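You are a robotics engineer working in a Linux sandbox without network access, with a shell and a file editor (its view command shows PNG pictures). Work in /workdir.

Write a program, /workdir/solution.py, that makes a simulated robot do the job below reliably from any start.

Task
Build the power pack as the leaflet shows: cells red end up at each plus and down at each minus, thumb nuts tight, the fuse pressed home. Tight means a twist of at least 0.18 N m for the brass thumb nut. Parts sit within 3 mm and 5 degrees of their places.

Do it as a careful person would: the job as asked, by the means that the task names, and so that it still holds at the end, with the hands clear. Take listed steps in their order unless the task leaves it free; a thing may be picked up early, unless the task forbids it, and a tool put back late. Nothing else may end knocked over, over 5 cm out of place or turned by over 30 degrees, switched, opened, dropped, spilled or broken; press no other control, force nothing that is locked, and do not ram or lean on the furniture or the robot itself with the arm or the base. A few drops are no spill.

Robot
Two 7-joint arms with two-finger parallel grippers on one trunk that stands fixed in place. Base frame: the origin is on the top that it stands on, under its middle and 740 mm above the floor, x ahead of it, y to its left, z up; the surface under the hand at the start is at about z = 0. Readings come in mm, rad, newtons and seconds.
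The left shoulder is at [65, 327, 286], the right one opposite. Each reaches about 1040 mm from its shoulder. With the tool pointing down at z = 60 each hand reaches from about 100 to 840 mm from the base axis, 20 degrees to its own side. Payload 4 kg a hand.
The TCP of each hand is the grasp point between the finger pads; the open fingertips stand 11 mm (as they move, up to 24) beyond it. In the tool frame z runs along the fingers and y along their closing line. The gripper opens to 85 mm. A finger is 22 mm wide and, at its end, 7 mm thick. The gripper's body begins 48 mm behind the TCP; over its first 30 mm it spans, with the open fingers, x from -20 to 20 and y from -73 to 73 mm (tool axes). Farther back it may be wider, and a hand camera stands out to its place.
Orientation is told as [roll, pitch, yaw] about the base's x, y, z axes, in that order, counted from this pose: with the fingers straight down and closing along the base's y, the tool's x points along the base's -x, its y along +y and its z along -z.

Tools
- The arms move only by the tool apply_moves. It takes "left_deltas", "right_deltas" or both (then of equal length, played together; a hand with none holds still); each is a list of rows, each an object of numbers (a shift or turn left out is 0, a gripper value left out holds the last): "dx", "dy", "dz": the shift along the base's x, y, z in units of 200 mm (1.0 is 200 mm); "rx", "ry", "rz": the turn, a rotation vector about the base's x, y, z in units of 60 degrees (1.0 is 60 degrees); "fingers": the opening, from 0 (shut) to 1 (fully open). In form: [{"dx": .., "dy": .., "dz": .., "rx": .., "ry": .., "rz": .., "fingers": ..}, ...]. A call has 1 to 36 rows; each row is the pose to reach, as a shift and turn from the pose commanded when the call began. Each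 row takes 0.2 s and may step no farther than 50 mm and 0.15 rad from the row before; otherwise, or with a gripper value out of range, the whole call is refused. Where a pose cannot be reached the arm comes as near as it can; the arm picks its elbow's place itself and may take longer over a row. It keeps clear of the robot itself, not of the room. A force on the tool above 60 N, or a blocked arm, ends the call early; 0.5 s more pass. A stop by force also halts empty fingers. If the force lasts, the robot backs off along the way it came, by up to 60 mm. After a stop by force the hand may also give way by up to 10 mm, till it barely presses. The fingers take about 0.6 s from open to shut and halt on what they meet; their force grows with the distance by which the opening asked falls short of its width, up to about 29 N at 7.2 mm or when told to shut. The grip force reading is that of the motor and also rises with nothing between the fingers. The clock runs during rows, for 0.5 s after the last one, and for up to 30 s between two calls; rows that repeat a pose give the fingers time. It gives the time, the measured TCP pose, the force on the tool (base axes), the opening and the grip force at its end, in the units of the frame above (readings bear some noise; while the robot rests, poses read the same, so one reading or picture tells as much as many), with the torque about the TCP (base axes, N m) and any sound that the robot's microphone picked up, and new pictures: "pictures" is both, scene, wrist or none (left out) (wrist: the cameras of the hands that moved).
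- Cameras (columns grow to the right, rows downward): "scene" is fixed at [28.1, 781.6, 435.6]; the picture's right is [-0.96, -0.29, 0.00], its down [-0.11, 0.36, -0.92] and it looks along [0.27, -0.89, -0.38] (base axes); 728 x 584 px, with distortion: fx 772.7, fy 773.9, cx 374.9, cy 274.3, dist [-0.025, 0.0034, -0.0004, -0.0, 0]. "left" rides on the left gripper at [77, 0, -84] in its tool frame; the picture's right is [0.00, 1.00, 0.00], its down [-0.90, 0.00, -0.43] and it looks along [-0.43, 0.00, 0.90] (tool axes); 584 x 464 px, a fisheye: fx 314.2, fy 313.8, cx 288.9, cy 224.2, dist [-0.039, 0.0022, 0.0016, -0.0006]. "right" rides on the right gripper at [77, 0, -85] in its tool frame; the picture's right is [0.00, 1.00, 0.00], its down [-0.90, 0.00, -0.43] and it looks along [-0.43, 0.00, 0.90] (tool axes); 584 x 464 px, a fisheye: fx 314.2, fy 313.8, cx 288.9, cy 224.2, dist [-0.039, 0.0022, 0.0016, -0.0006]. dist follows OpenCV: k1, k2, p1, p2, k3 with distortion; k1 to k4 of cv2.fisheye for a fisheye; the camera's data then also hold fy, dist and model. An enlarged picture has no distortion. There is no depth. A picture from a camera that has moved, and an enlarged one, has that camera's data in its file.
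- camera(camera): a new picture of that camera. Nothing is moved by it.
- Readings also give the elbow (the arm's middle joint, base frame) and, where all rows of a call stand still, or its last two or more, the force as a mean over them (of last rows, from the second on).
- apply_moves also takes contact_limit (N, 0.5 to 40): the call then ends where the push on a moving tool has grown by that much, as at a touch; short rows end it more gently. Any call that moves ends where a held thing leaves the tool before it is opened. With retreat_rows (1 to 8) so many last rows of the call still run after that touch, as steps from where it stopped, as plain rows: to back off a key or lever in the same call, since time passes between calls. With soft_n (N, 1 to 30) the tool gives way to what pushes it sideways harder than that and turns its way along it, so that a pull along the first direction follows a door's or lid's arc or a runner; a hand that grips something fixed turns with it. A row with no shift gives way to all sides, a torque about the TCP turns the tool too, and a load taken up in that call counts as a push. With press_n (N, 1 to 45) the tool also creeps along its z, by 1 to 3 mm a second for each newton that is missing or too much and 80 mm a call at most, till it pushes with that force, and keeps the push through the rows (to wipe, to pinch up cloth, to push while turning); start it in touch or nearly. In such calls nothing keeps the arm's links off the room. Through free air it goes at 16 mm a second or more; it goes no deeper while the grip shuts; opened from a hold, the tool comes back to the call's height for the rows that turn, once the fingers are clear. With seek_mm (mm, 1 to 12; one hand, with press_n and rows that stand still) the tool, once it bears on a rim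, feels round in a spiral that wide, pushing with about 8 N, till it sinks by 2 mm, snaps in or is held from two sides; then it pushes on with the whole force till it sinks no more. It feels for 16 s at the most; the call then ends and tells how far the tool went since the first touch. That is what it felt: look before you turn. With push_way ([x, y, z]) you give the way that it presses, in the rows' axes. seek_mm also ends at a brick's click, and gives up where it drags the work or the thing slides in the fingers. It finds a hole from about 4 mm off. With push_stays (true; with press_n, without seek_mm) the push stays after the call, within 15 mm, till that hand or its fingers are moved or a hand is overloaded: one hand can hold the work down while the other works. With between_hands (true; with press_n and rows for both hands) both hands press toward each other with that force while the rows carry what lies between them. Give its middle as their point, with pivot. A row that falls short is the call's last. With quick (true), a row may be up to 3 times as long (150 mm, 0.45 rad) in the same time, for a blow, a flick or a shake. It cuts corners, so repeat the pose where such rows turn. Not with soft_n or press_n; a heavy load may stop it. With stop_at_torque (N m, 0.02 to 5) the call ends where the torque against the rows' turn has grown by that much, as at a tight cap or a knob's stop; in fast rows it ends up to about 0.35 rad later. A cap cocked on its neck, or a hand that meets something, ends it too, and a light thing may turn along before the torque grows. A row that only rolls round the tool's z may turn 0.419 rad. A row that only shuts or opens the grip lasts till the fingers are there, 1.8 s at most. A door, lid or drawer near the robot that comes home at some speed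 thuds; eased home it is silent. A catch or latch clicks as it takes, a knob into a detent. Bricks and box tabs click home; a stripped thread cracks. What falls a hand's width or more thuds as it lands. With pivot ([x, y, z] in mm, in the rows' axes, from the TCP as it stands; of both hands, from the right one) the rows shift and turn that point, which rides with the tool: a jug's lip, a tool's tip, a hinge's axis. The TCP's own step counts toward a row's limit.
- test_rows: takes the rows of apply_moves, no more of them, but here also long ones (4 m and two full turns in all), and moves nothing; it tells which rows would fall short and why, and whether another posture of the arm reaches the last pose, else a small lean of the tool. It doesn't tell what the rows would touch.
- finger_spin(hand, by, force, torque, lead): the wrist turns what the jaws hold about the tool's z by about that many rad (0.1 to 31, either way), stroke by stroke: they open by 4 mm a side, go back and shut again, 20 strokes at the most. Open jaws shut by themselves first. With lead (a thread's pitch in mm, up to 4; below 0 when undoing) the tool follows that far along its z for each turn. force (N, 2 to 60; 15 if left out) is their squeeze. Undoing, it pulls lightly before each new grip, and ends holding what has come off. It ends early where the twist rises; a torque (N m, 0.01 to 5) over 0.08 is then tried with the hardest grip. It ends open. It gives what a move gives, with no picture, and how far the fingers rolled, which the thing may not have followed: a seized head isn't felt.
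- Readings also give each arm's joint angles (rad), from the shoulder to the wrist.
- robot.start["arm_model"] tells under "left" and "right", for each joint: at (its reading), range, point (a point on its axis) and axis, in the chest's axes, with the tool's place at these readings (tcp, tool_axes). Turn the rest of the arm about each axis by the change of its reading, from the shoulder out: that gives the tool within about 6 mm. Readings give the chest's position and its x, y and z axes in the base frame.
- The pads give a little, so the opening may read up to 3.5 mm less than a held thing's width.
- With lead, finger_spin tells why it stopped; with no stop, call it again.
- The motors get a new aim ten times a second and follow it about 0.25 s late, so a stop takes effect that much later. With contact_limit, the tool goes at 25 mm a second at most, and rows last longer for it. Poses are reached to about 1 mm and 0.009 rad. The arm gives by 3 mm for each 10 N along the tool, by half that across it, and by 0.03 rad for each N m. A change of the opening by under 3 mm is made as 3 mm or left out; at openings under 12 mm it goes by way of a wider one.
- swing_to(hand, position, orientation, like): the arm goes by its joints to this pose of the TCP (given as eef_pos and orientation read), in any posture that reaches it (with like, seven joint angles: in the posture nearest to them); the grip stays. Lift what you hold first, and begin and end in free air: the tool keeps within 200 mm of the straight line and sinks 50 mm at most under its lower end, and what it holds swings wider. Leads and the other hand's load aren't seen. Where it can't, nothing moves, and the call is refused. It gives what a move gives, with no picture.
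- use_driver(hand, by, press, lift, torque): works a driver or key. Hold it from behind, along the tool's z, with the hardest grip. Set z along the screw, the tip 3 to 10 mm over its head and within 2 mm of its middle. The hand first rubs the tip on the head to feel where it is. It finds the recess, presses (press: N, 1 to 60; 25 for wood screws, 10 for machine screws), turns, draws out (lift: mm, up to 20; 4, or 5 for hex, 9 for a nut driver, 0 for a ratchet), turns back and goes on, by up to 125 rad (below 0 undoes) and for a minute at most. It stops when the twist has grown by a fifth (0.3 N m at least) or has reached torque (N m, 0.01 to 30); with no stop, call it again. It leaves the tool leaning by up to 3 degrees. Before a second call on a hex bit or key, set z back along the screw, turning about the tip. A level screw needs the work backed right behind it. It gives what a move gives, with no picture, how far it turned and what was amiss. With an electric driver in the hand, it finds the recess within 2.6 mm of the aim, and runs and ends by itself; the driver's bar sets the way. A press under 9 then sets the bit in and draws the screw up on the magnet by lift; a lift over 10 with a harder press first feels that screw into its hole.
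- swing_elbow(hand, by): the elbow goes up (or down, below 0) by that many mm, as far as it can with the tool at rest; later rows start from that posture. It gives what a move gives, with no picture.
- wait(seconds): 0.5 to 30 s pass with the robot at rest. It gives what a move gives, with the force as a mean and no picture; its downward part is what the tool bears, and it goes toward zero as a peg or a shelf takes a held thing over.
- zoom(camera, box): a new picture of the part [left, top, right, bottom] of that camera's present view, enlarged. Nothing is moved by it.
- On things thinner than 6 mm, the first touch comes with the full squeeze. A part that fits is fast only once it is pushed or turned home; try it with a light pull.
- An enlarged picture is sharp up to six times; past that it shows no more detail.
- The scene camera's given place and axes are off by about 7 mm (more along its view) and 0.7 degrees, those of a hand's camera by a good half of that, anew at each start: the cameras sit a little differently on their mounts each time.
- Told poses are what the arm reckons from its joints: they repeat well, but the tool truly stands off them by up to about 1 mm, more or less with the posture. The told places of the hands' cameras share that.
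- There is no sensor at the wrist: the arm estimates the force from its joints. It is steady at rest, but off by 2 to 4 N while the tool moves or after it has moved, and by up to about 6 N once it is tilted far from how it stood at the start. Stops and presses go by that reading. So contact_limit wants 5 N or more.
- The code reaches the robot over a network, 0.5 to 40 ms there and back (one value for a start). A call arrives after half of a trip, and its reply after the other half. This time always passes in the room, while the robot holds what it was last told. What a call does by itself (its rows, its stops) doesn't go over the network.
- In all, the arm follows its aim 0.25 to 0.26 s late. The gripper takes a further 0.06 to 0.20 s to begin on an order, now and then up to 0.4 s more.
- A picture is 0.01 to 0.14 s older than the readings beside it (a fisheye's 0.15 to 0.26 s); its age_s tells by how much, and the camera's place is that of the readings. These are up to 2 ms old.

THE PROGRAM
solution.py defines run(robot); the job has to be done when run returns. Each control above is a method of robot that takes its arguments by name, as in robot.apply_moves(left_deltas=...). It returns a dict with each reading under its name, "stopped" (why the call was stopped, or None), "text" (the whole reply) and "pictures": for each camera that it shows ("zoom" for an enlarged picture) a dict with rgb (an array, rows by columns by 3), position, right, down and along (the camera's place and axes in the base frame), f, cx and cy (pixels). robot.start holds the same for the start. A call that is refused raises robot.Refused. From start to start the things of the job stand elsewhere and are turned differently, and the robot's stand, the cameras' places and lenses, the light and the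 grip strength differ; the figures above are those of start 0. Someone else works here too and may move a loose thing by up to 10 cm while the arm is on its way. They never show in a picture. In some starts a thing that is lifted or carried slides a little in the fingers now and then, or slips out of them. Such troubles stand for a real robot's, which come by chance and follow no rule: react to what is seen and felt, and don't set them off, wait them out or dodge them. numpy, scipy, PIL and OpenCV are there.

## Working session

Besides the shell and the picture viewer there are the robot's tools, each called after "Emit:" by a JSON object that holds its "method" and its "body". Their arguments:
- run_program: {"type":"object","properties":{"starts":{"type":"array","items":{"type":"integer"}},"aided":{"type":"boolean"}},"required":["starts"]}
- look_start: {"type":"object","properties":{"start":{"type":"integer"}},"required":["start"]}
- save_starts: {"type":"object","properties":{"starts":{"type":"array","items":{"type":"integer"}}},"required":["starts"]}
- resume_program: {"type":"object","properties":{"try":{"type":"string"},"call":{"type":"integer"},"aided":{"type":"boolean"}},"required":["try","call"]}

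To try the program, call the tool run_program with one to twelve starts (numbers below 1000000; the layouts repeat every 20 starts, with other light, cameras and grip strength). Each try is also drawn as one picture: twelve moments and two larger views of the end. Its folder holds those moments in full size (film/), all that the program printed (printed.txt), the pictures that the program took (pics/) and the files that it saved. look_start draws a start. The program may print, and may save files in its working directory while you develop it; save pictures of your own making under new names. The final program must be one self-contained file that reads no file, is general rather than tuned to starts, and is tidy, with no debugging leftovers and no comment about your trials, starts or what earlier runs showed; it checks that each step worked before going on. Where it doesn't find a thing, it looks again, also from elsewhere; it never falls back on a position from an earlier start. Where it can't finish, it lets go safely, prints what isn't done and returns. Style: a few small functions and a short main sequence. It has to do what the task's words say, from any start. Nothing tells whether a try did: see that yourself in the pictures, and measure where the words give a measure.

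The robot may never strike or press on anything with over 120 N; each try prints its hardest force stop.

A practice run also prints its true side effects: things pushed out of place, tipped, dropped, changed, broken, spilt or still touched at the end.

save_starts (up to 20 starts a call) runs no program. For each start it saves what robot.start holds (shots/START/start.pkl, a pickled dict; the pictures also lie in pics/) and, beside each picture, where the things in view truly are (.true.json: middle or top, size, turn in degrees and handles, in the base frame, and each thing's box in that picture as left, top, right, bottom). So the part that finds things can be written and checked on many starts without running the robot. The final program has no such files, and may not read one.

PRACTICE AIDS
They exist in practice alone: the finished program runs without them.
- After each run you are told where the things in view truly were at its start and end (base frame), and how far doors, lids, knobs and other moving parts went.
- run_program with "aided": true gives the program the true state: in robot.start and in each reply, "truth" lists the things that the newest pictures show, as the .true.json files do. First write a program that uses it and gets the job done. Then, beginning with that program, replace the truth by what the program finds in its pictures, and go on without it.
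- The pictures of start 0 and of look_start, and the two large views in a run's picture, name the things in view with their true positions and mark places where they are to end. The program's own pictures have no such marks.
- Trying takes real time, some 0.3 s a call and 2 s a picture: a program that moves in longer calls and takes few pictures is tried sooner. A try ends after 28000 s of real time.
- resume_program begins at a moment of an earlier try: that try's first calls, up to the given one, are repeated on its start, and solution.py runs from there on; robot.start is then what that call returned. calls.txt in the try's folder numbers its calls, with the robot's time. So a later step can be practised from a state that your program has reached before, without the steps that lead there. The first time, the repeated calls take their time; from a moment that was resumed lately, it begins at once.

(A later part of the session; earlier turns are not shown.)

```bash
cd /workdir; cat src/b_vision.py src/c_find.py
```

```text
# ---------------------------------------------------------------- measuring in pictures

class View:
    """A picture with its camera; `mount` is how the camera sits off its told pose."""

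    def __init__(self, picture, mount):
        self.data, self.rgb = picture, picture["rgb"].astype(np.float32)
        self.told = axes(picture["position"], unit(picture["down"]), unit(picture["along"]))
        self.pose = self.told @ mount
        self.at = self.pose[:3, 3]
        self.free = np.full(self.rgb.shape[:2], 1e6, np.float32)

    def local(self, points):
        return (points - self.at) @ self.pose[:3, :3]

    def project(self, points):
        return to_pixels(self.data, self.local(points))

    def sample(self, pixels, image):
        pixels = np.asarray(pixels, np.float32)
        return cv2.remap(image, pixels[..., 0], pixels[..., 1], cv2.INTER_LINEAR, borderMode=cv2.BORDER_REPLICATE)

    def behind(self, bodies, nearer=0):
        """Notes convex bodies that hide what lies behind them."""
        layer = np.full_like(self.free, 1e6)
        for near, body in sorted(((norm(b - self.at, axis=1).min(), b) for b in bodies), key=lambda e: -e[0]):
            if self.local(body)[:, 2].min() > 10:
                cv2.fillConvexPoly(layer, cv2.convexHull(self.project(body).astype(np.int32)), near - nearer)
        self.free = np.minimum(self.free, cv2.erode(layer, np.ones((7, 7))))
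        return self

    def shows(self, points, pixels):
        last = np.array(self.free.shape[::-1]) - 1
        index = np.clip(pixels, 0, last).astype(int)
        inside = np.all((pixels > 4) & (pixels < last - 4), axis=-1)
        return inside & (norm(points - self.at, axis=-1) < self.free[index[..., 1], index[..., 0]])


def to_pixels(lens, points):
    flat, ahead = points[..., :2], points[..., 2:]
    if lens.get("model") == "fisheye":
        a = np.arctan2(norm(flat, axis=-1, keepdims=True), ahead)
        flat = unit(flat) * a * np.polyval([*lens["dist"][::-1], 1], a * a)
    else:
        flat = flat / np.maximum(ahead, 1)
    return flat * [lens["f"], lens.get("fy", lens["f"])] + [lens["cx"], lens["cy"]]


def outline(view, kind, pose, spacing=1.7):
    """Points on the outlines of a part (in its own frame), their outward normals in the picture, and colours."""
    eye, found = apply(inv(pose), view.at), []
    for corners, colour, facing in kind.patches:
        if facing is None or unit(eye - corners.mean(0)) @ facing > 1:
            pixels = view.project(apply(pose, corners))
            start = cv2.convexHull(pixels.astype(np.float32), returnPoints=False).ravel()
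            end = np.roll(start, -1)
            counts = np.maximum(norm(corners[start] - corners[end], axis=1) // spacing, 1).astype(int)
            share = np.concatenate([(np.arange(n) + 0.5) / n for n in counts])[:, None]
            start, end = np.repeat(start, counts), np.repeat(end, counts)
            normals = unit(pixels[end] - pixels[start])[:, ::-1] * [1, -1]
            found.append((corners[start] * (1 - share) + corners[end] * share, normals, np.tile(colour, (len(end), 1))))
    return [np.vstack(column) for column in zip(*found)]


def contrast(step, colours):
    """How much of a step in colour goes the expected way; where none is expected, any step counts."""
    return np.where(colours.any(axis=-1), np.sum(step * colours, axis=-1), norm(step, axis=-1) / 2)


def nearest_edges(view, pixels, normals, colours, reach):
    """Finds along each normal, within about `reach` pixels, the edge of that colour, and its strength."""
    steps, rows = np.arange(-int(reach) - 5, int(reach) + 6), np.arange(len(pixels))
    lines, across = pixels[:, None] + normals[:, None] * steps[:, None], (normals[:, ::-1] * [1, -1])[:, None]
    profile = sum(view.sample(lines + across * side, view.rgb) for side in (-1.5, 0, 1.5)) / 3
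    fall = contrast(-ndimage.gaussian_filter1d(np.log(profile + 20), 1, axis=1, order=1), colours[:, None])
    best = np.argmax((fall * np.exp(-0.5 * (steps / reach) ** 2))[:, 3:-3], axis=1) + 3
    strength = fall[rows, best]
    change = norm(ndimage.gaussian_filter1d(profile ** 2.2, 1, axis=1, order=1), axis=2)
    best += np.argmax([change[rows, best + k] for k in range(-2, 3)], axis=0) - 2
    before, peak, after = (change[rows, best + k] for k in (-1, 0, 1))
    offset = steps[best] + np.clip((before - after) / np.minimum(before - 2 * peak + after, -1e-6) / 2, -1, 1)
    return pixels + normals * offset[:, None], strength


class Match:
    """The edges in a view that lie nearest to a part's outline."""

    def __init__(self, view, kind, pose, reach, floor):
        self.view, self.size = view, norm(pose[:3, 3] - view.at) / view.data["f"]
        points, normals, colours = outline(view, kind, pose)
        world = apply(pose, points)
        pixels = view.project(world)
        edges, strength = nearest_edges(view, pixels, normals, colours, max(2, reach / self.size))
        seen = view.shows(world, pixels) & (world[:, 2] > floor)
        self.points, self.edges, self.normals = (a[seen & (strength > 0.02)] for a in (points, edges, normals))
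        self.seen = seen.sum()

    def misfit(self, pose, camera):
        pixels = to_pixels(self.view.data, apply(inv(camera) @ pose, self.points))
        return np.sum((pixels - self.edges) * self.normals, axis=1) * self.size

    def score(self, pose):
        return np.sum(abs(self.misfit(pose, self.view.pose)) < max(0.35, self.size)) / max(self.seen, 30)


def settle(misfit, start, spread, scale):
    """One robust least-squares step for parameters that are expected within `spread` of zero."""
    error, step = misfit(start), np.zeros(len(start))
    slopes = np.transpose([(misfit(start + nudge) - error) / 1e-4 for nudge in np.eye(len(start)) * 1e-4])
    for _ in range(8):
        weighted = slopes.T / (1 + ((error + slopes @ step) / scale) ** 2) ** 2 / max(scale * 2, 0.4) ** 2
        step = -np.linalg.solve(weighted @ slopes + np.diag(spread ** -2.0), weighted @ error + start / spread ** 2)
    return start + step


Find = namedtuple("Find", "part score match", defaults=[None])


def fit(view, part, spread, reach=4, floor=-10, basis=np.eye(4)):
    """Moves a part's outline onto the edges in a view.

    `spread` is how far it may be off, as shifts along and turns about the axes of `basis`.
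    The score is the share of its visible outline that lies on an edge in the end.
    """
    def pose_of(c):
        return frame(part.at + basis[:3, :3] @ c[:3], basis[:3, :3] @ c[3:]) @ shifted(part.pose, -part.at)

    change = np.zeros(6)
    for span in [r for r in (10, 8, 6, 4, 4, 3, 2, 2, 1.4, 1, 1, 0.7) if r <= reach]:
        match = Match(view, part.kind, pose_of(change), span, floor)
        change = settle(lambda c: match.misfit(pose_of(c), view.pose), change, np.array(spread, float),
                        max(span, 2 * match.size) / 4)
    return Find(Part(part.kind, pose_of(change)), match.score(pose_of(change)), match)


def search(view, guesses, enough, *arguments, **options):
    """Fits from one guess after another, until a fit is good enough; gives the best."""
    best = None
    for guess in guesses:
        found = fit(view, guess, *arguments, **options)
        best = found if best is None or found.score > best.score else best
        if best.score > enough:
            break
    return best


def around(part, distance, plane=STANDING):
    shifts = ring(2 * distance, 0, corners=6) @ plane[:3, :3].T
    return [part] + [Part(part.kind, shifted(part.pose, by)) for by in shifts]


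def solve_mount(fits):
    """From fits of the chassis in several views: how the camera sits off its told pose, and how far they disagree."""
    def misfit(c):
        chassis, mount, slacks = level @ frame([c[6], c[7], 0], UP * c[8]), frame(c[:3], c[3:6]), c[9:].reshape(-1, 3)
        return np.concatenate([f.match.misfit(shifted(chassis, slack), f.match.view.told @ mount)
                               for f, slack in zip(fits, slacks)])

    first, change = fits[0].part.pose, np.zeros(9 + 3 * len(fits))
    level = frame([*first[:2, 3], 0], UP * np.arctan2(first[1, 0], first[0, 0]))
    spread = np.array([4, 4, 7, 0.01, 0.01, 0.01, 30, 30, 0.3] + [0.4] * 3 * len(fits))
    for scale in (10, 3, 1, 0.5):
        change = settle(misfit, change, spread, scale)
    return frame(change[:3], change[3:6]), abs(change[9:]).max()


# ---------------------------------------------------------------- finding things in pictures

def grid(xs, ys, z, step):
    return np.array(list(product(np.arange(*xs, step), np.arange(*ys, step), [z])), float)


def blurred(view, sigma):
    box = (int(sigma * 1.22) * 2 + 1,) * 2
    return cv2.blur(cv2.blur(np.log(view.rgb + 20), box), box)


def read_off(image, pixels):
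    index = np.clip(pixels + 0.5, 0, np.array(image.shape[1::-1]) - 1).astype(int)
    return image[index[..., 1], index[..., 0]]


def agreement(view, slopes, kind, rest, places):
    """How well the picture's edges run along the outline of a part that rests at each of some nearby places."""
    part = Part(kind, shifted(rest, places.mean(0)))
    points, normals, colours = outline(view, kind, part.pose, kind.width / 8)
    above = apply(part.pose, points)[:, 2] > part.floor
    world, normals, colours = apply(rest, points[above]) + places[:, None], normals[above], colours[above]
    pixels = view.project(world)
    (right, down), (u, v) = (read_off(slope, pixels) for slope in slopes), normals.T[..., None]
    fall, stray = contrast(-right * u - down * v, colours), contrast(right * v - down * u, colours)
    marks = (fall * abs(fall) - stray ** 2 / 2) / (fall ** 2 + stray ** 2 + 0.01)
    seen = view.shows(world, pixels)
    return np.sum(marks * seen, axis=1) / np.maximum(seen.sum(1), 0.8 * above.sum())


def scan(view, kind, places, rests):
    """Tries a kind of part in each attitude at the places where its colour stands out; gives the best finds first."""
    scale, blur = view.data["f"] / norm(places - view.at, axis=1).min(), max(1.2, kind.width / 24)
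    slopes = [slope * blur * scale * 2.5 for slope in np.gradient(blurred(view, blur * scale), axis=(1, 0))]
    blobs = contrast(blurred(view, kind.width * scale / 4) - blurred(view, kind.width * scale), kind.patches[0].colour)
    finds = []
    for rest in rests:
        middles = places + UP * apply(rest, kind.patches[0].corners)[:, 2].mean()
        pixels = view.project(middles)
        standing_out = read_off(blobs, pixels) * view.shows(middles, pixels)
        likely = places[standing_out > max(0.04, standing_out.max() / 4)]
        tiles = likely[:, :2] // 50 @ [1, 1000]
        for tile in np.unique(tiles):
            scores = agreement(view, slopes, kind, rest, likely[tiles == tile])
            finds.append(Find(Part(kind, shifted(rest, likely[tiles == tile][scores.argmax()])), scores.max()))
    return sorted(finds, key=lambda find: -find.score)


def gap(a, b):
    """The distance between two sets of balls."""
    return np.min(norm(a[:, None, :3] - b[:, :3], axis=2) - a[:, 3:] - b[:, 3])


def brightness(views, points):
    """The brightness at points on the table in each view; not a number where it doesn't show."""
    pixels = [view.project(points) for view in views]
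    return np.array([np.where(view.shows(points, p), read_off(blurred(view, 1), p) @ LIGHT, np.nan)
                     for view, p in zip(views, pixels)])


def find_leaflet(views):
    """The middle of the leaflet's foot: the longest stretch where the table ahead gives way to white."""
    points = grid((380, 700), (-400, 400), 0, 4).reshape(80, -1, 3)
    light = brightness(views, points)
    steps = np.nan_to_num(np.clip(np.fmax.reduce(light[:, 4:] - light[:, :-4]), 0, 0.4) - 0.15)
    along = ndimage.uniform_filter1d(steps, LEAFLET_WIDTH // 4, mode="constant")
    return points[2:-2].reshape(-1, 3)[along.argmax()]


def plain_spots(views):
    """Places where the pictures show nothing but a bare, even top."""
    places = grid((200, 441), (-300, 301), 4, 20)
    light = brightness(views, places[:, None] + grid((-42, 43), (-42, 43), 0, 6))
    return places[np.fmin.reduce(np.ptp(light, axis=2)) < 0.35]
```

```bash
cd /workdir; cat src/d_arm.py src/e_plan.py
```

```text
# ---------------------------------------------------------------- the arms

UPPER_ARM, FOREARM, HAND = 421, 314, 309.5
DOWN = frame(turn=Y * np.pi)
CARRY = 110
ROW = ("dx", "dy", "dz", "rx", "ry", "rz")


def fingertip(opening):
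    """How far the fingertips stand beyond the TCP."""
    return np.sqrt(57.15 ** 2 - (opening / 2 - 6.2) ** 2) - 33.15


def hand_blocks(opening):
    """The hand as blocks in the tool frame: two fingers first, then their links, body, wrist and camera."""
    tip = fingertip(opening)
    fingers = [block(22, 7.5, tip - 38, tip, 0, side * (opening / 2 + 3.75)) for side in (-1, 1)]
    links = [block(28, 26, -48, tip - 22, 0, side * (opening / 2 + 13)) for side in (-1, 1)]
    return fingers + links + [block(40, 142, -100, -42), block(92, 92, -360, -85), block(76, 48, -122, -72, 72)]


class Arm:
    def __init__(self, robot, name, readings):
        self.robot, self.name, self.readings = robot, name, readings
        self.side = 1 if name == "left" else -1
        self.shoulder = np.array([60.0, 330 * self.side, 286])
        self.lens, self.mount = self.call("camera", camera=name)["pictures"][name], np.eye(4)
        self.camera = inv(self.pose) @ View(self.lens, self.mount).told
        self.aim, self.held, self.parked = self.pose, None, False

    @property
    def pose(self):
        pose = frame(self.read("eef_pos"))
        pose[:3, :3] = Rotation.from_euler("xyz", self.read("orientation")).as_matrix()
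        return pose @ DOWN

    def read(self, what):
        return np.array(self.readings[f"{self.name}_{what}"], float)

    def call(self, control, **arguments):
        try:
            reply = getattr(self.robot, control)(**arguments)
        except self.robot.Refused as refusal:
            raise Again(f"the robot refused: {refusal}")
        self.readings.update(reply)
        return reply

    def wrist_axes(self, wrist, way):
        """With the elbow straight up: the wrist's bend, its axis, and how far that is rolled from level."""
        out = wrist - self.shoulder
        level, reach = unit(np.cross(UP, out)), norm(out)
        dip = np.arccos(np.clip((FOREARM ** 2 + reach ** 2 - UPPER_ARM ** 2) / (2 * FOREARM * reach), -1, 1))
        forearm = apply(frame(turn=level * dip), unit(out))
        axis = unit(np.cross(forearm, way))
        return angle_between(forearm, way), axis, angle_between(axis, level)

    def posture(self, pose):
        """The shoulder-to-wrist distance and the wrist's roll, bend and twist at a pose."""
        way = pose[:3, 2]
        wrist = pose[:3, 3] - HAND * way
        bend, axis, roll = self.wrist_axes(wrist, way)
        twist = np.arctan2(pose[:3, 0] @ axis, pose[:3, 0] @ np.cross(way, axis))
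        return norm(wrist - self.shoulder), roll, bend, twist

    def strain(self, pose):
        """Zero for an easy pose, more near the joints' ends, infinite beyond them."""
        reach, roll, bend, twist = self.posture(pose)
        room = min((reach - 252) / 30, (722 - reach) / 30, (2.3 - roll) / 0.8,
                   (bend - 0.3) / 0.3, (1.95 - bend) / 0.2, (2.9 - abs(twist)) / 0.5)
        return np.inf if room < 0 else max(0, 1 - room) * 2

    def flight(self, start, goal):
        """Poses from start to goal that keep the wrist off the shoulder and twist it the way that it can go."""
        first, last = self.posture(start)[3], self.posture(goal)[3]
        here = norm(start[:2, 3] - self.pose[:2, 3]) < 1
        if here and abs(first + self.side * self.read("joint angles")[6]) > 4:
            first -= np.sign(first) * 2 * np.pi
        nearest, poses = min(280, self.posture(start)[0], self.posture(goal)[0]), []
        for t in np.linspace(0, 1, 160):
            way = unit(start[:3, 2] * (1 - t) + goal[:3, 2] * t)
            wrist = start[:3, 3] * (1 - t) + goal[:3, 3] * t - HAND * way
            out = wrist - self.shoulder
            wrist[:2] += unit(out[:2]) * max(0, np.sqrt(max(0, nearest ** 2 - out[2] ** 2)) - norm(out[:2]))
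            axis = self.wrist_axes(wrist, way)[1]
            poses.append(axes(wrist + HAND * way, -axis, way) @ spin(-(first * (1 - t) + last * t)))
        return poses

    def route(self, start, goal, height):
        """Up to the height, across, and down to the goal."""
        over_start, over_goal = (shifted(p, UP * max(0, height - p[2, 3])) for p in (start, goal))
        return thin_out(line(start, over_start) + self.flight(over_start, over_goal) + line(over_goal, goal), start)

    def rows(self, poses, **extra):
        changes = [np.r_[(p[:3, 3] - self.aim[:3, 3]) / 200, turn_between(self.aim, p) / (np.pi / 3)] for p in poses]
        return {f"{self.name}_deltas": [dict(zip(ROW, change.tolist()), **extra) for change in changes]}

    def play(self, poses, opening=None, **options):
        """One call's rows. They count from the pose last commanded, which is known better than it can be read."""
        fingers = {} if opening is None else {"fingers": float(np.clip(opening / 85, 0, 1))}
        stopped = self.call("apply_moves", **self.rows(poses, **fingers), **options)["stopped"]
        self.aim = self.pose if stopped or not near(self.pose, poses[-1], 8) else poses[-1]
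        return stopped

    def follow(self, poses, **options):
        """Goes through the poses; tells why it was stopped, if it was."""
        for i in range(0, len(poses), 36):
            stopped = self.play(poses[i:i + 36], **options)
            if stopped:
                return stopped
        return None

    def move(self, goal, step=40, **options):
        return self.follow(line(self.aim, goal, step, 0.13), **options)

    def reach(self, goal, step=40):
        """A straight move through free air."""
        self.expect(goal, self.move(goal, step))
        self.aim = between(self.aim, self.pose, 0.2 if near(self.pose, goal, 1.2) else 1)
        if not near(self.aim, goal, 1):
            self.expect(goal, self.move(goal))

    def expect(self, goal, stopped):
        if stopped or not near(self.pose, goal, 5):
            raise Again(f"the {self.name} hand did not get there: {stopped or 'out of reach'}")

    def feel(self, goal, force):
        """Goes toward a goal until it meets something twice; gives the distance that is left along the way."""
        way = unit(goal[:3, 3] - self.aim[:3, 3])
        for _ in range(2):
            stopped = self.move(goal, 8, contact_limit=force)
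            left = (goal[:3, 3] - self.pose[:3, 3]) @ way
            if not stopped or left < 3.5:
                break
        return left

    def height(self, pose):
        """The TCP height at which the hand and its load clear everything on the table."""
        points = np.vstack(hand_blocks(20) + ([self.held.body] if self.held else []))
        return CARRY - (points @ pose[2, :3]).min()

    def travel(self, goal):
        start = self.aim
        self.expect(goal, self.follow(self.route(start, goal, max(self.height(start), self.height(goal))) + [goal]))

    def rise(self):
        self.move(shifted(self.aim, UP * max(0, self.height(self.aim) - self.aim[2, 3])), 15)

    def pointing_down(self, at, twist):
        """The upright tool pose at a point with the camera away from the shoulder, then twisted."""
        return axes(at, unit(np.cross(at - self.shoulder, UP)), -UP) @ spin(twist * self.side)

    def can_follow(self, poses):
        poses = poses[::-1][::-(-len(poses) // 36)][::-1]
        return "short" not in self.call("test_rows", **self.rows(poses))["text"]

    def grip(self, opening):
        self.play([self.aim], opening)

    def holds(self, kind):
        return -4 < self.read("grip_width") - kind.width < 2.5

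    def view(self, control="camera", **box):
        """The view from this hand once it is at rest, in which the hand hides all that it covers or borders on."""
        self.call("wait", seconds=0.5)
        picture, = self.call(control, camera=self.name, **box)["pictures"].values()
        return View(picture, self.mount).behind(apply(self.pose, hand_blocks(self.read("grip_width") - 1)[:5]), 60)

    def zoom(self, points, margin=8):
        """An enlarged picture of the points and of `margin` mm round them."""
        local = apply(inv(self.pose @ self.camera @ self.mount), points)
        low, high = bounds(to_pixels(self.lens, local))
        half = max(44, (high - low).max() / 2 + margin * self.lens["f"] / norm(local, axis=1).mean())
        size = np.array(self.lens["rgb"].shape[1::-1]) - 1
        middle = np.clip((low + high) / 2, 20, size - 20)
        box = np.r_[np.maximum(middle - half, 0), np.minimum(middle + half, size)]
        return self.view("zoom", box=box.tolist())


def near(a, b, within):
    return apart(a, b) < within and norm(turn_between(a, b)) < within / 110


def between(a, b, share):
    return frame(a[:3, 3] * (1 - share) + b[:3, 3] * share, turn_between(a, b) * share) @ shifted(a, -a[:3, 3])


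def line(start, goal, step=2, turn_step=0.01):
    count = int(max(apart(start, goal) / step, norm(turn_between(start, goal)) / turn_step)) + 1
    return [between(start, goal, (i + 1) / count) for i in range(count)]


def thin_out(poses, start, step=42, turn=0.13):
    """Keeps as few of the closely spaced poses as give steps within the limits."""
    kept = [start]
    for before, pose in zip([start] + poses, poses):
        if apart(kept[-1], pose) > step or np.sum(kept[-1][:3, :3] * pose[:3, :3]) < 1 + 2 * np.cos(turn):
            kept.append(before)
    return kept[1:] + [poses[-1]]


# ---------------------------------------------------------------- choosing a grasp

LEANS = np.radians([0, 10, -10, 20, -20, 30, -30, 42, -42, 50, -50])
PLAY = 12
ROBOT_BODY = np.array([(60, y, z, 52) for y in (-330, 330) for z in range(0, 340, 30)]
                      + [(x, 0, z, 42) for x in (0, 30) for z in (30, 70, 100)]
                      + [(0, 0, z, 25) for z in range(130, 500, 30)], float)
Room = namedtuple("Room", "balls leaflet")
Plan = namedtuple("Plan", "cost arm part grasp end")


def finger_pose(part, across, way):
    """The tool pose that has the pads' bite on the part's middle, or on the half that will be its upper one."""
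    tool, tip = axes((0, 0, 0), across, way), fingertip(part.kind.width)
    pad = apply(tool, np.mgrid[-11:12:2, 0:1, tip - 36:tip + 1:2].reshape(3, -1).T)
    middle, low = part.at, part.top - part.kind.depth
    if not part.upright:
        along = part.pose[:3, 2]
        middle, low = middle - along * (along @ way) * np.ptp(part.kind.body[:, 2]) / 5, part.low + 1.2
    pad[:, 2] += low - pad[:, 2].min()
    bite = pad[pad[:, 2] < max(part.top, low + 2)].mean(0)
    return shifted(tool, [*(middle - bite)[:2], pad[0, 2] - apply(tool, [-11, 0, tip - 36])[2]])


def grasps(part):
    """Every way to take a part: the part, turned so that the fingers close along its y, and the tool pose."""
    for turn in part.kind.turns[:(len(part.kind.turns) + 1) // 2]:
        turned = Part(part.kind, part.pose @ turn)
        x, across, z = turned.pose[:3, :3].T
        if abs(across[2]) < 0.12:
            square = min((x, -x, z, -z), key=lambda v: v[2])
            for side, lean in product((1, -1), LEANS):
                yield turned, finger_pose(turned, across * side, apply(frame(turn=across * lean), square))


def lean_of(tool):
    return angle_between(tool[:3, 2], -UP)


def backed_off(tool, by):
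    return tool @ frame((0, 0, -by))


def hover_over(grasp):
    return backed_off(grasp, max(45, (CARRY + 24 - grasp[2, 3]) * np.cos(lean_of(grasp))))


def clearance(tool, opening, room):
    """The least gap between the hand and the things round it, the table and the leaflet, which leans back."""
    blocks = np.array(hand_blocks(opening))
    low, high = blocks.min(1), blocks.max(1)
    centres = apply(inv(tool), room.balls[:, :3])[:, None]
    gaps = norm(np.maximum(np.maximum(low - centres, centres - high), 0), axis=2) - room.balls[:, 3:]
    ahead, aside, up = np.moveaxis(apply(tool, blocks) - room.leaflet, -1, 0)
    before_leaflet = np.maximum(0.7 * up - ahead - 12, np.maximum(abs(aside) - LEAFLET_WIDTH / 2 - 40, up - 290))
    return min(gaps.min(), up[2:].min() - 10, before_leaflet.min())


def awkwardness(arm, poses, opening, room):
    """The cost of having the hand at these poses: by its lean, its joints and its clearance. Infinite if it can't be."""
    if lean_of(poses[0]) > 0.93 or abs(poses[0][2, 1]) > 0.15:
        return np.inf
    total = (lean_of(poses[0]) / 0.35) ** 2 + sum(arm.strain(pose) for pose in poses) / 2
    for pose in poses:
        room_left = clearance(pose, opening, room) if total < np.inf else 0
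        total += np.inf if room_left < 0 else max(0, 8 - room_left) ** 2 / 12
    return total


def placings(arm, held, goals, room):
    """The cost and the tool pose for each goal at which the hand can set down what it holds."""
    tools = [goal @ inv(held.pose) for goal in goals]
    costs = [awkwardness(arm, [tool, shifted(tool, UP * 60)], held.kind.width + PLAY, room) for tool in tools]
    return [(cost, tool) for cost, tool in zip(costs, tools) if cost < np.inf]


def detour(arm, tool):
    """The cost of getting to a pose from where the hand is."""
    return 0.7 * arm.parked + min(1, norm(turn_between(arm.aim, tool))) / 2


def make_plans(arms, part, goals, room):
    """The ways to take a part and bring it to one of the goal poses, the best first."""
    plans, ends = [], {}
    for arm, (turned, grasp) in product(arms, list(grasps(part))):
        held = Part(part.kind, inv(grasp) @ turned.pose)
        way = [grasp, backed_off(grasp, 25), hover_over(grasp), shifted(grasp, UP * (CARRY - part.low))]
        picking = awkwardness(arm, way, part.kind.width + PLAY, room) + detour(arm, grasp)
        if picking < np.inf:
            key, twist = (arm.name, *np.round(held.pose[:3, :3] * 20).ravel()), arm.posture(grasp)[3]
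            if key not in ends:
                ends[key] = [(cost, end, arm.posture(end)[3]) for cost, end in placings(arm, held, goals, room)]
            plans += [Plan(picking + cost + abs(twist - last) / 8, arm, turned, grasp, end) for cost, end, last in ends[key]]
    return sorted(plans, key=lambda plan: plan.cost)
```

```bash
cd /workdir; cat src/f_bench.py
```

```text
# ---------------------------------------------------------------- knowing where things are

NEEDED = {PLATE: 1, CELL: 8, FUSE: 1, NUT: 2, TUBE: 2}
SUPPORTS = np.array([0, BOARD_TOP, 20])
RESTING = (6, 6, 0.01, 0.001, 0.001, 0.2)
LEVEL = (6, 6, 5, 0.002, 0.002, 0.2)
TILTED = (6, 6, 6, 0.15, 0.15, 0.2)
IN_HAND = (4, 0.7, 4, 0.01, 0.1, 0.01)


class Bench:
    """What is known of the things on the table, and the two arms that look at them."""

    def __init__(self, robot):
        readings = dict(robot.start)
        self.arms = [Arm(robot, name, readings) for name in ("left", "right")]
        self.chassis, self.leaflet, self.spots = None, X * 450, []
        self.loose, self.fitted, self.misses, self.surveys = [], [], [], 0

    @property
    def busy_arm(self):
        return min(self.arms, key=lambda arm: (not arm.held, arm.parked))

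    def pack(self):
        return [self.chassis] + [Part(kind, self.chassis.pose @ seat) for kind, seat in self.fitted]

    def others(self, part=None):
        return [p for p in self.loose + self.pack() if not (part and p.kind is part.kind and apart(p.pose, part.pose) < 10)]

    def forget(self, part):
        self.loose = [p for p in self.loose if apart(p.pose, part.pose) > 1]

    def room(self, part=None):
        return Room(np.vstack([ROBOT_BODY] + [p.balls for p in self.others(part)]), self.leaflet)

    def park(self, arm):
        if not arm.parked:
            arm.travel(frame((165, 600 * arm.side, 330), UP * -1.9 * arm.side) @ DOWN)
            arm.parked = True

    def call_on(self, arm):
        for other in self.arms:
            if other is not arm:
                self.park(other)
        arm.parked = False

    def overlook(self, arm, x, y, twist):
        self.call_on(arm)
        arm.travel(arm.pointing_down(np.array([x, y, 270]), twist))
        return arm.view()

    def look(self, arm, part, points=None, margin=8):
        """An enlarged view of a part, with all that is known to stand before it."""
        hiders = [p.body for p in self.others(part) if p.kind is not CHASSIS]
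        hiders += [apply(arm.pose, arm.held.body)] if arm.held else []
        return arm.zoom(part.body if points is None else apply(part.pose, points), margin).behind(hiders)

    def table(self, view, kind, height):
        """The places near a view's camera where a kind of part may be."""
        places = grid((70, 620), (-560, 480), height, max(2.5, kind.width / 14))
        ahead, aside, _ = (places - self.leaflet).T
        return places[(norm((places - view.at)[:, :2], axis=1) < 330) & ((ahead < 0) | (abs(aside) > LEAFLET_WIDTH / 2))]

    def landmark(self):
        """The part by which the pack is seen best, and its seat."""
        return next(((kind, seat) for kind, seat in self.fitted if kind is PLATE), (CHASSIS, STANDING))

    def measure_pack(self, arm):
        kind, seat = self.landmark()
        part = Part(kind, self.chassis.pose @ seat)
        view = self.look(arm, part, None if kind is PLATE else block(140, 64, 4, 50))
        found = search(view, around(part, 9), 0.8, (8, 8, 6, 0.01, 0.01, 0.15), 8)
        if found.score < 0.6:
            raise Again("the pack is not where it was")
        self.chassis = Part(CHASSIS, found.part.pose @ inv(seat))
        return found

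    def guesses_of_pack(self, view):
        kind, seat = self.landmark()
        known, rests = self.chassis, kind.rests
        if known:
            yield known
        if self.fitted:
            rests = [rest for rest in rests if rest[:3, 0] @ known.pose[:3, 0] > -0.1]
        for find in scan(view, kind, self.table(view, kind, Part(kind, seat).low), rests)[:4]:
            yield Part(CHASSIS, find.part.pose @ inv(seat))
        self.chassis = known

    def find_pack(self, arm):
        """Looks for the pack from above, from one place after another."""
        for x, y, twist in ((290, 0, 0.6), (230, -40, -0.8), (360, 60, -1.2), (300, -120, 1.4), (300, 120, 1.4)):
            for self.chassis in self.guesses_of_pack(self.overlook(arm, x, y, twist)):
                with suppress(Again):
                    return self.measure_pack(arm)
        raise Again("the chassis is not to be seen")

    def calibrate(self, arm):
        """Finds how the hand's camera sits, from views of the chassis all round."""
        self.find_pack(arm)
        fits = []
        for twist, offset, height in ((2, 55, 190), (0.7, -55, 150), (-0.7, 55, 150), (-2, -55, 190)):
            arm.travel(arm.pointing_down(np.r_[self.chassis.at[:2], height], twist) @ frame((-15, offset, 0)))
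            fits.append(self.measure_pack(arm))
            arm.mount, misfit = solve_mount(fits)
        if misfit > 2:
            raise Again("the chassis moved while the camera was measured")

    def survey(self):
        """Looks the whole table over, from other angles each time, and lists the parts that are still to be fitted."""
        turn, shift = 0.5 * np.sin(2.4 * self.surveys), 50 * np.sin(1.7 * self.surveys)
        self.surveys += 1
        views = [self.overlook(arm, 300 + shift, y * arm.side, twist + turn)
                 for arm in sorted(self.arms, key=lambda arm: arm.parked)
                 for y, twist in ((20, -0.6), (250, -1.2), (250, 1.5))]
        self.leaflet, self.spots, self.loose = find_leaflet(views), plain_spots(views), []
        for kind, needed in NEEDED.items():
            missing = needed - sum(fitted is kind for fitted, _ in self.fitted)
            finds = [find for view in views * (missing > 0)
                     for find in scan(view, kind, self.table(view, kind, 20 if kind is PLATE else BOARD_TOP), kind.rests)]
            for find in sorted(finds, key=self.doubt):
                if missing and find.score > 0.25 and self.is_vacant(find.part):
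                    self.loose.append(find.part)
                    missing -= 1

    def doubt(self, find):
        unlikely = find.part.upright == (find.part.kind is FUSE)
        return 0.15 * unlikely + 0.2 * sum(apart(find.part.pose, miss) < 20 for miss in self.misses) - find.score

    def is_vacant(self, part):
        on_chassis = np.all(abs(apply(inv(self.chassis.pose), part.at)[:2]) < (85, 45))
        return not on_chassis and all(gap(part.balls, other.balls) > 0 for other in self.loose + self.pack())

    def measure(self, arm, part):
        """Looks at a loose part from close by and corrects what is known of it."""
        view = self.look(arm, part, margin=22)
        self.forget(part)
        finds = scan(view, part.kind, grid((-16, 17), (-16, 17), 0, 2) + [*part.at[:2], part.low], part.kind.rests)
        best_of_each = {find.part.upright: find.part for find in finds[::-1]}
        found = max((refine(view, guess) for guess in best_of_each.values()), key=lambda f: f.score, default=None)
        if not found or found.score < 0.55:
            self.misses.append(part.pose)
            raise Again(f"the {part.kind.name} is not where it was")
        self.loose.insert(0, found.part)
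        return found.part

    def measure_held(self, arm):
        tool, kind = arm.pose, arm.held.kind
        part = Part(kind, tool @ arm.held.pose)
        guesses = around(part, 6, tool @ frame(turn=X * np.pi / 2))
        found = search(arm.zoom(part.body, 10), guesses, 0.75, IN_HAND, 4, basis=tool)
        if found.score < 0.5 or not arm.holds(kind):
            raise Again(f"the {kind.name} is not in the fingers as it was")
        arm.held = Part(kind, inv(tool) @ found.part.pose)

    def is_seated(self, arm, kind, seat):
        part = Part(kind, self.chassis.pose @ seat)
        view = self.look(arm, part)
        found = fit(view, part, (3, 3, 0.01, 0.03, 0.03, 0.2), 3, max(BLOCK_TOP, part.floor))
        return found.score > 0.45 and apart(found.part.pose, part.pose) < 2.6


def refine(view, guess):
    """A part's exact pose. It is taken to rest level on the table or a board unless it clearly doesn't."""
    level = search(view, around(guess, 3), 0.8, LEVEL, 4, guess.floor)
    drop, ray = min(SUPPORTS - level.part.low, key=abs), level.part.at - view.at
    resting = fit(view, Part(guess.kind, shifted(level.part.pose, ray / ray[2] * drop)), RESTING, 2, guess.floor)
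    tilted = search(view, [level.part, guess], 0.8, TILTED, 6, guess.floor)
    return max((resting.score + 0.2 * (abs(drop) < 3), 2, resting), (level.score + 0.1, 1, level), (tilted.score, 0, tilted))[2]
```

```bash
cd /workdir; cat src/g_job.py; cat dev/debug.py; cat dev/sum.sh
```

```text
# ---------------------------------------------------------------- the job

STROKE, PITCH, TORQUE = 3 * 2 * np.pi / 14, 0.8, 0.25
NUT_STARTED, NUT_HOME, FUSE_HOME = PLATE_TOP + 14.5, PLATE_TOP + 9.7, PLATE_TOP + 20.4


def resting_places(bench, kind, goals):
    """Poses for a part on bare spots, each with all its turns; those come first from which it gets to the goals best."""
    room = bench.room()
    spots = [spot for spot in bench.spots if gap(np.array([[*spot, 0]]), room.balls) > 50]
    stable = [rest for rest in kind.rests if not (kind is FUSE and Part(kind, rest).upright)]
    rests = [shifted(rest, spot) for spot in spots[::len(spots) // 5 + 1] for rest in stable[:1] + stable[1::2]]
    rests.sort(key=lambda rest: min([plan.cost for plan in make_plans(bench.arms, Part(kind, rest), goals, room)] + [99]))
    return [[rest @ turn for turn in kind.turns] for rest in rests]


def first_plan(bench, part, goals):
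    for plan in make_plans(bench.arms, part, goals, bench.room(part))[:40:2]:
        arm = plan.arm
        bench.call_on(arm)
        there, on = arm.route(arm.aim, hover_over(plan.grasp), 150), arm.route(plan.grasp, plan.end, 170)
        if arm.can_follow(there + [plan.grasp] * 3 + on + [plan.end] * 3):
            return plan
    return None


def choose(bench, kind, goals):
    """Picks the part that needs the least turning, and a plan that takes it to a goal or else to a better place."""
    parts = sorted((p for p in bench.loose if p.kind is kind), key=lambda p: -round(p.pose[2, 2] * goals[0][2, 2]))
    for by_stages in (False, True):
        for part, ends in product(parts, resting_places(bench, kind, goals) if by_stages and parts else [goals]):
            plan = first_plan(bench, part, ends)
            if plan:
                return plan
    raise Again(f"no {kind.name} is within reach" if parts else f"no {kind.name} is to be seen")


def fetch(bench, kind, goals):
    """Takes a part, once a close look has confirmed how it lies."""
    plan, seen = choose(bench, kind, goals), []
    while not any(apart(plan.part.pose, part.pose) < 0.01 for part in seen):
        plan.arm.travel(hover_over(plan.grasp))
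        seen.append(bench.measure(plan.arm, plan.part))
        plan = choose(bench, kind, goals)
    arm, part, grasp = plan.arm, plan.part, plan.grasp
    arm.grip(kind.width + PLAY)
    arm.travel(hover_over(grasp))
    arm.reach(backed_off(grasp, (part.top - grasp[2, 3] + 28) / np.cos(lean_of(grasp))))
    if arm.feel(grasp, 7) > 3.5:
        raise Again(f"the fingers met something on the way to the {kind.name}")
    arm.grip(0)
    bench.forget(part)
    arm.held = Part(kind, inv(arm.pose) @ part.pose)
    arm.held.pose[1, 3] = 0
    arm.move(shifted(arm.aim, UP * 25), 12)
    arm.rise()
    if not arm.holds(kind):
        raise Again(f"the {kind.name} was not lifted")
    bench.measure_held(arm)
    return arm


def best_placing(bench, arm, goals):
    options = placings(arm, arm.held, goals, bench.room())
    return min(options, key=lambda o: o[0] + detour(arm, o[1]), default=(0, None))[1]


def let_go(arm):
    arm.grip(arm.held.kind.width + 9)
    arm.held = None
    arm.reach(backed_off(arm.aim, 22), 12)
    arm.rise()


def put_down(bench, arm, goals=()):
    """Sets the held part on a bare spot."""
    kind = arm.held.kind
    tools = (best_placing(bench, arm, place) for place in resting_places(bench, kind, goals))
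    tool = next((tool for tool in tools if tool is not None), None)
    if tool is None:
        raise Again(f"there is no way to put the {kind.name} down")
    arm.travel(shifted(tool, UP * 14))
    arm.feel(shifted(tool, UP * -8), 6)
    bench.loose.insert(0, Part(kind, arm.pose @ arm.held.pose))
    let_go(arm)


def carry_to(bench, kind, seat):
    """Brings a part of this kind over its seat, by way of a bare spot if need be. Gives the arm and the turned seat."""
    goals = [bench.chassis.pose @ seat @ turn for turn in kind.turns]
    for _ in range(3):
        arm = bench.busy_arm if bench.busy_arm.held else fetch(bench, kind, goals)
        tool = best_placing(bench, arm, goals)
        if tool is not None:
            seat = inv(bench.chassis.pose) @ tool @ arm.held.pose
            arm.travel(shifted(tool, UP * (arm.height(tool) + 8 - tool[2, 3])))
            return arm, seat
        put_down(bench, arm, goals)
    raise Again(f"the {kind.name} cannot be brought to its seat")


def install(bench, kind, seat, entry, force=8):
    """Sets a part on its seat, which it enters over the last `entry` mm."""
    arm, seat = carry_to(bench, kind, seat)
    hover = arm.aim
    if kind is PLATE:
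        arm.reach(hover @ frame((0, 75, 0)))
    bench.measure_pack(arm)
    if kind is PLATE:
        arm.reach(hover)
    if kind is NUT:
        studs = Part(STUD_TIPS, bench.chassis.pose)
        view = bench.look(arm, studs, rod(20, PLATE_TOP, STUD_TOP, seat[0, 3]))
        bench.chassis = Part(CHASSIS, fit(view, studs, (2, 2, 0.01, 0.001, 0.001, 0.001), 2).part.pose)
    bench.measure_held(arm)
    tool = bench.chassis.pose @ seat @ inv(arm.held.pose)
    arm.reach(shifted(tool, UP * (entry + 3)))
    if arm.feel(shifted(tool, UP * -1.5), force) > 1.5 + entry / 2:
        raise Again(f"the {kind.name} does not go in")
    let_go(arm)
    bench.fitted.append((kind, seat))
    bench.measure_pack(arm)
    if not bench.is_seated(arm, kind, seat):
        bench.fitted.pop()
        raise Again(f"the {kind.name} is not in its seat")


def stand_over(bench, place, turns, swing=0.0):
    """Brings an upright hand over a place on the pack, in a turn from which it can swing both ways."""
    def cost(option):
        arm, tool = option[0], bench.chassis.pose @ frame(place) @ option[1]
        poses = [shifted(tool, UP * 50) @ spin(angle) for angle in np.linspace(-swing, swing, 5)]
        return awkwardness(arm, poses, 40, bench.room()) + detour(arm, tool)

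    arm, turn = min(product(bench.arms, [DOWN @ turn for turn in turns]), key=cost)
    bench.call_on(arm)
    arm.travel(shifted(bench.chassis.pose @ frame(place) @ turn, UP * 60))
    bench.measure_pack(arm)
    return arm, bench.chassis.pose @ frame(place) @ turn


def tighten(bench, x):
    """Screws a nut down in strokes that clear the terminals, until two strokes in a row stop at the torque."""
    arm, tool = stand_over(bench, (x, 0, PLATE_TOP + 6.5), spins(2), STROKE / 2)
    start, stops = backed_off(tool, fingertip(NUT.width)) @ spin(-STROKE / 2), 0
    arm.grip(36)
    arm.reach(shifted(start, UP * 20))
    if arm.feel(start, 7) > 3.5:
        raise Again("the fingers met something on the way to the nut")
    for _ in range(45):
        reply = arm.call("finger_spin", hand=arm.name, by=STROKE, force=15, torque=TORQUE, lead=PITCH)
        arm.aim, stops = arm.pose, stops + 1 if "torque" in (reply["stopped"] or "") else 0
        if stops == 2:
            break
        arm.reach(start)
    arm.reach(shifted(arm.aim, UP * 50), 12)
    bench.measure_pack(arm)
    if stops < 2 or not bench.is_seated(arm, NUT, frame((x, 0, NUT_HOME))):
        raise Again("the nut is not down and tight")


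def press_fuse(bench):
    """Presses the fuse home with the shut fingertips."""
    seat = frame((0, 0, FUSE_HOME), UP * np.pi / 2)
    arm, tool = stand_over(bench, (0, 0, FUSE_HOME + 10.4), spins(12))
    touch = backed_off(tool, fingertip(0))
    arm.grip(0)
    arm.reach(shifted(touch, UP * 12))
    arm.move(shifted(touch, UP * -16), 4, contact_limit=32)
    arm.reach(shifted(touch, UP * 40), 12)
    arm.grip(60)
    bench.measure_pack(arm)
    if not bench.is_seated(arm, FUSE, seat):
        raise Again("the fuse is not home")


def set_up(bench):
    for arm in bench.arms:
        bench.calibrate(arm)
    bench.survey()


def recover(bench):
    """After a mishap: lifts the hands clear and finds out anew where things are."""
    for arm in bench.arms:
        if arm.held and not arm.holds(arm.held.kind):
            arm.held = None
        arm.rise()
        if not arm.held:
            arm.grip(85)
    bench.find_pack(bench.busy_arm)
    if not bench.busy_arm.held:
        bench.survey()


def insist(bench, action, *arguments):
    for attempt in range(6):
        try:
            if attempt:
                recover(bench)
            return action(bench, *arguments)
        except Again as trouble:
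            print(f"Trouble: {trouble}.")
    raise GiveUp


def steps():
    """The leaflet's steps in their order: a name, an action and its arguments."""
    yield "finding the parts", set_up
    for sign, attitude, columns in (("plus", STANDING, COLUMNS[::2]), ("minus", FLIPPED, COLUMNS[1::2])):
        for x, y in product(columns, ROWS):
            yield f"a cell at {sign}", install, CELL, frame((x, y, 40.3)) @ attitude, BLOCK_TOP - 7.5
    for x in STUDS:
        yield "a spacer tube", install, TUBE, frame((x, 0, 38.3)), STUD_TOP - 4
    yield "the contact plate", install, PLATE, frame((0, 0, PLATE_TOP)), STUD_TOP - PLATE_TOP + 4
    for x in STUDS:
        yield "a thumb nut", install, NUT, frame((x, 0, NUT_STARTED)), STUD_TOP + 9.7 - NUT_STARTED, 6
        yield "tightening it", tighten, x
    yield "the fuse", install, FUSE, frame((0, 0, FUSE_HOME), UP * np.pi / 2), 9.2, 12
    yield "pressing it home", press_fuse


def run(robot):
    bench, to_do = Bench(robot), list(steps())
    try:
        while to_do:
            insist(bench, *to_do[0][1:])
            to_do.pop(0)
    except GiveUp:
        print("Not done:", "; ".join(step[0] for step in to_do))
    for arm in sorted(bench.arms, key=lambda arm: arm.parked):
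        with suppress(Again):
            if arm.held:
                put_down(bench, arm)
            bench.park(arm)


# ======================= development layer =======================
import time as _time, pickle as _pickle, sys as _sys
np.set_printoptions(suppress=True, precision=2, linewidth=200)
_T = {'t': 0, 'truth': None, 'n': 0, 'pics': [], 'calls': 0}
import builtins as _b
_log = open('log.txt', 'w', buffering=1)
def print(*a, **k): _b.print(*a, file=_log, **k)
_call = Arm.call
def _logged(self, control, **a):
    _T['calls'] += 1
    try: r = _call(self, control, **a)
    except Again as e:
        print('  !!', control, e); raise
    if r.get('truth'): _T['truth'] = r['truth']
    if control == 'test_rows':
        if 'short' in r['text']: print('  test_rows', self.name, r['text'][:230])
    elif control in ('wait', 'zoom', 'camera') and not _T.get('all'): pass
    elif 'time' in r:
        rows = a.get(self.name + '_deltas', [])
        opts = {k: v for k, v in a.items() if 'deltas' not in k and k != 'hand'}
        known = ('time', 'left_', 'right_', 'chest')
        extra = [l for l in r['text'].split('\n') if not l.startswith(known) and 'joints allow' not in l]
        extra = [l.replace('the force on the tool', 'F')[:150] for l in extra]
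        if control == 'swing_elbow': extra = [self.read('joint angles'), self.read('elbow')]
        print(f"  #{_T['calls']} {r['time']:.1f} {self.name[0]} {control[:5]} n{len(rows)} {opts or ''} p{self.read('eef_pos')} o{np.degrees(self.read('orientation')).round(1)} F{self.read('force')} M{self.read('moment')} w{self.read('grip_width')}/{self.read('gripper_force')}", *extra)
    return r
Arm.call = _logged
_fit = fit
def fit(view, part, spread, reach=4, floor=-10, basis=np.eye(4)):
    f = _fit(view, part, spread, reach, floor, basis)
    if _T.get('quiet'): return f
    d = inv(basis)[:3, :3] @ (f.part.at - part.at); w = inv(basis)[:3, :3] @ turn_between(part.pose, f.part.pose)
    _T['n'] += 1
    print(f"  fit{_T['n']} {part.kind.name} s={f.score:.2f} at{f.part.at} d{d} turn{np.degrees(w).round(1)} z{f.part.pose[:3,2]}")
    ims = []
    for m in [f.match]:
        view = m.view; im = view.data['rgb'][:, :, ::-1].copy()
        try:
            pts = outline(view, part.kind, f.part.pose)[0]; world = apply(f.part.pose, pts); px = view.project(world)
            for u, ok in zip(px, view.shows(world, px) & (world[:, 2] > floor)):
                cv2.circle(im, tuple(int(np.clip(x, -999, 999) * 16) for x in u), 14, (0, 0, 255) if ok else (255, 0, 0), -1, cv2.LINE_AA, 4)
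            for u in m.edges[abs(m.misfit(f.part.pose, view.pose)) < max(0.35, m.size)]: cv2.circle(im, tuple(int(x * 16) for x in u), 16, (0, 255, 0), -1, cv2.LINE_AA, 4)
        except Exception as e: print('draw', e)
        ims.append(cv2.resize(im, (int(im.shape[1] * 584 / im.shape[0]), 584)))
    cv2.imwrite(f"fit{_T['n']:03d}.jpg", np.hstack(ims))
    return f
_KINDS = {k.name: k for k in (CELL, TUBE, PLATE, NUT, FUSE, CHASSIS)}
def _save(b, name):
    enc = lambda p: p and (p.kind.name, p.pose)
    _pickle.dump(dict(loose=[enc(p) for p in b.loose], fitted=[(k.name, s) for k, s in b.fitted], chassis=enc(b.chassis), leaflet=b.leaflet, spots=b.spots,
        arms=[(a.mount, enc(a.held), a.parked) for a in b.arms]), open(f'{name}.pkl', 'wb'))
    print('SAVED', name, 'at call', _T['calls'])
def _load(b, path):
    d = _pickle.load(open(path, 'rb')); dec = lambda p: p and Part(_KINDS[p[0]], p[1])
    b.loose = [dec(p) for p in d['loose']]; b.fitted = [(_KINDS[k], s) for k, s in d['fitted']]; b.chassis = dec(d['chassis'])
    b.leaflet, b.spots = d.get('leaflet', X * 500), d.get('spots', [])
    for a, (m, h, p) in zip(b.arms, d['arms']): a.mount, a.held, a.parked = m, dec(h), p
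_insist = insist
def insist(bench, action, *arguments):
    k = _T['step'] = _T.get('step', -1) + 1
    print(f'STEP {k} {action.__name__} {arguments[0].name if arguments and hasattr(arguments[0], "name") else ""} real {_time.time() - _T["t0"]:.0f}')
    _save(bench, f'step{k:02d}')
    return _insist(bench, action, *arguments)
_T['t0'] = _time.time()
_survey = Bench.survey
def _s(self):
    _survey(self)
    print('SURVEY leaflet', self.leaflet, 'spots', len(self.spots), [(p.kind.name[:4], *p.at[:2].astype(int).tolist(), round(p.pose[2, 2])) for p in self.loose])
Bench.survey = _s
_first_plan = first_plan
def first_plan(bench, part, goals):
    t = _time.time(); p = _first_plan(bench, part, goals)
    print('  PLAN', part.kind.name, part.at, goals[0][:3, 3], p and (p.arm.name, round(float(p.cost), 2), 'lean', round(np.degrees(lean_of(p.grasp))), round(np.degrees(lean_of(p.end)))), f'{_time.time() - t:.1f}s')
    return p
_feel = Arm.feel
def _f(self, goal, force):
    r = _feel(self, goal, force); print(f'  FEEL left {r:.1f}'); return r
Arm.feel = _f
_is_seated = Bench.is_seated
def _i(self, arm, kind, seat):
    r = _is_seated(self, arm, kind, seat); print('  SEATED', kind.name, r); return r
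Bench.is_seated = _i
_solve = solve_mount
def solve_mount(fits):
    m, e = _solve(fits); print('  MOUNT', m[:3, 3], turn_between(np.eye(4), m) * 1000, round(e, 2)); return m, e
def _resume(robot, folder, first, last=99, skip=()):
    """goes on from the state saved before a step"""
    bench = Bench(robot); _load(bench, f'/workdir/runs/{folder}/step{first:02d}.pkl')
    for k, step in enumerate(steps()):
        _T['step'] = k - 1
        if first <= k <= last and k not in skip: insist(bench, *step[1:])
    _save(bench, 'end')
    return bench
def _truth_parts(truth):
    out = []
    for t in truth:
        c = np.array(t['centre'], float); yaw = np.radians(t['yaw']); n = t['name']
        if 'chassis' in n: out.append(Part(CHASSIS, frame([c[0], c[1], 0], UP * yaw)))
        elif n == 'pack cell' and t['tilt'] in (0, 180): out.append(Part(CELL, frame(c - [0, 0, .5]) @ (FLIPPED if t['tilt'] else np.eye(4))))
        elif 'tube' in n: out.append(Part(TUBE, frame(c)))
        elif 'plate' in n: out.append(Part(PLATE, frame([c[0], c[1], c[2] - 4], UP * yaw)))
        elif 'nut' in n: out.append(Part(NUT, frame(c + [0, 0, 2])))
        elif 'fuse' in n:
            P = frame(c, UP * yaw) @ frame(turn=X * np.radians(t['tilt'])) @ spin(np.pi / 2) @ frame((0, 0, 4.6))
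            out.append(Part(FUSE, P))
    return out
#!/bin/bash
# sum.sh run-folder-prefix : short account of tries
for d in /workdir/runs/$1*; do echo "== $(basename $d)"; grep -h "^STEP\|Trouble\|Not done\|SURVEY\|!!\|SEATED.*False\|Error\|thud\|crack\|click" $d/log.txt | sed 's/^STEP \([0-9]*\) .* real \([0-9]*\)/S\1:\2/' | cut -c1-${2:-330} | awk '/^S[0-9]/{printf "%s ",$0;next}{print "\n"$0}'; echo; tail -n 8 $d/printed.txt | cut -c1-200; done
```

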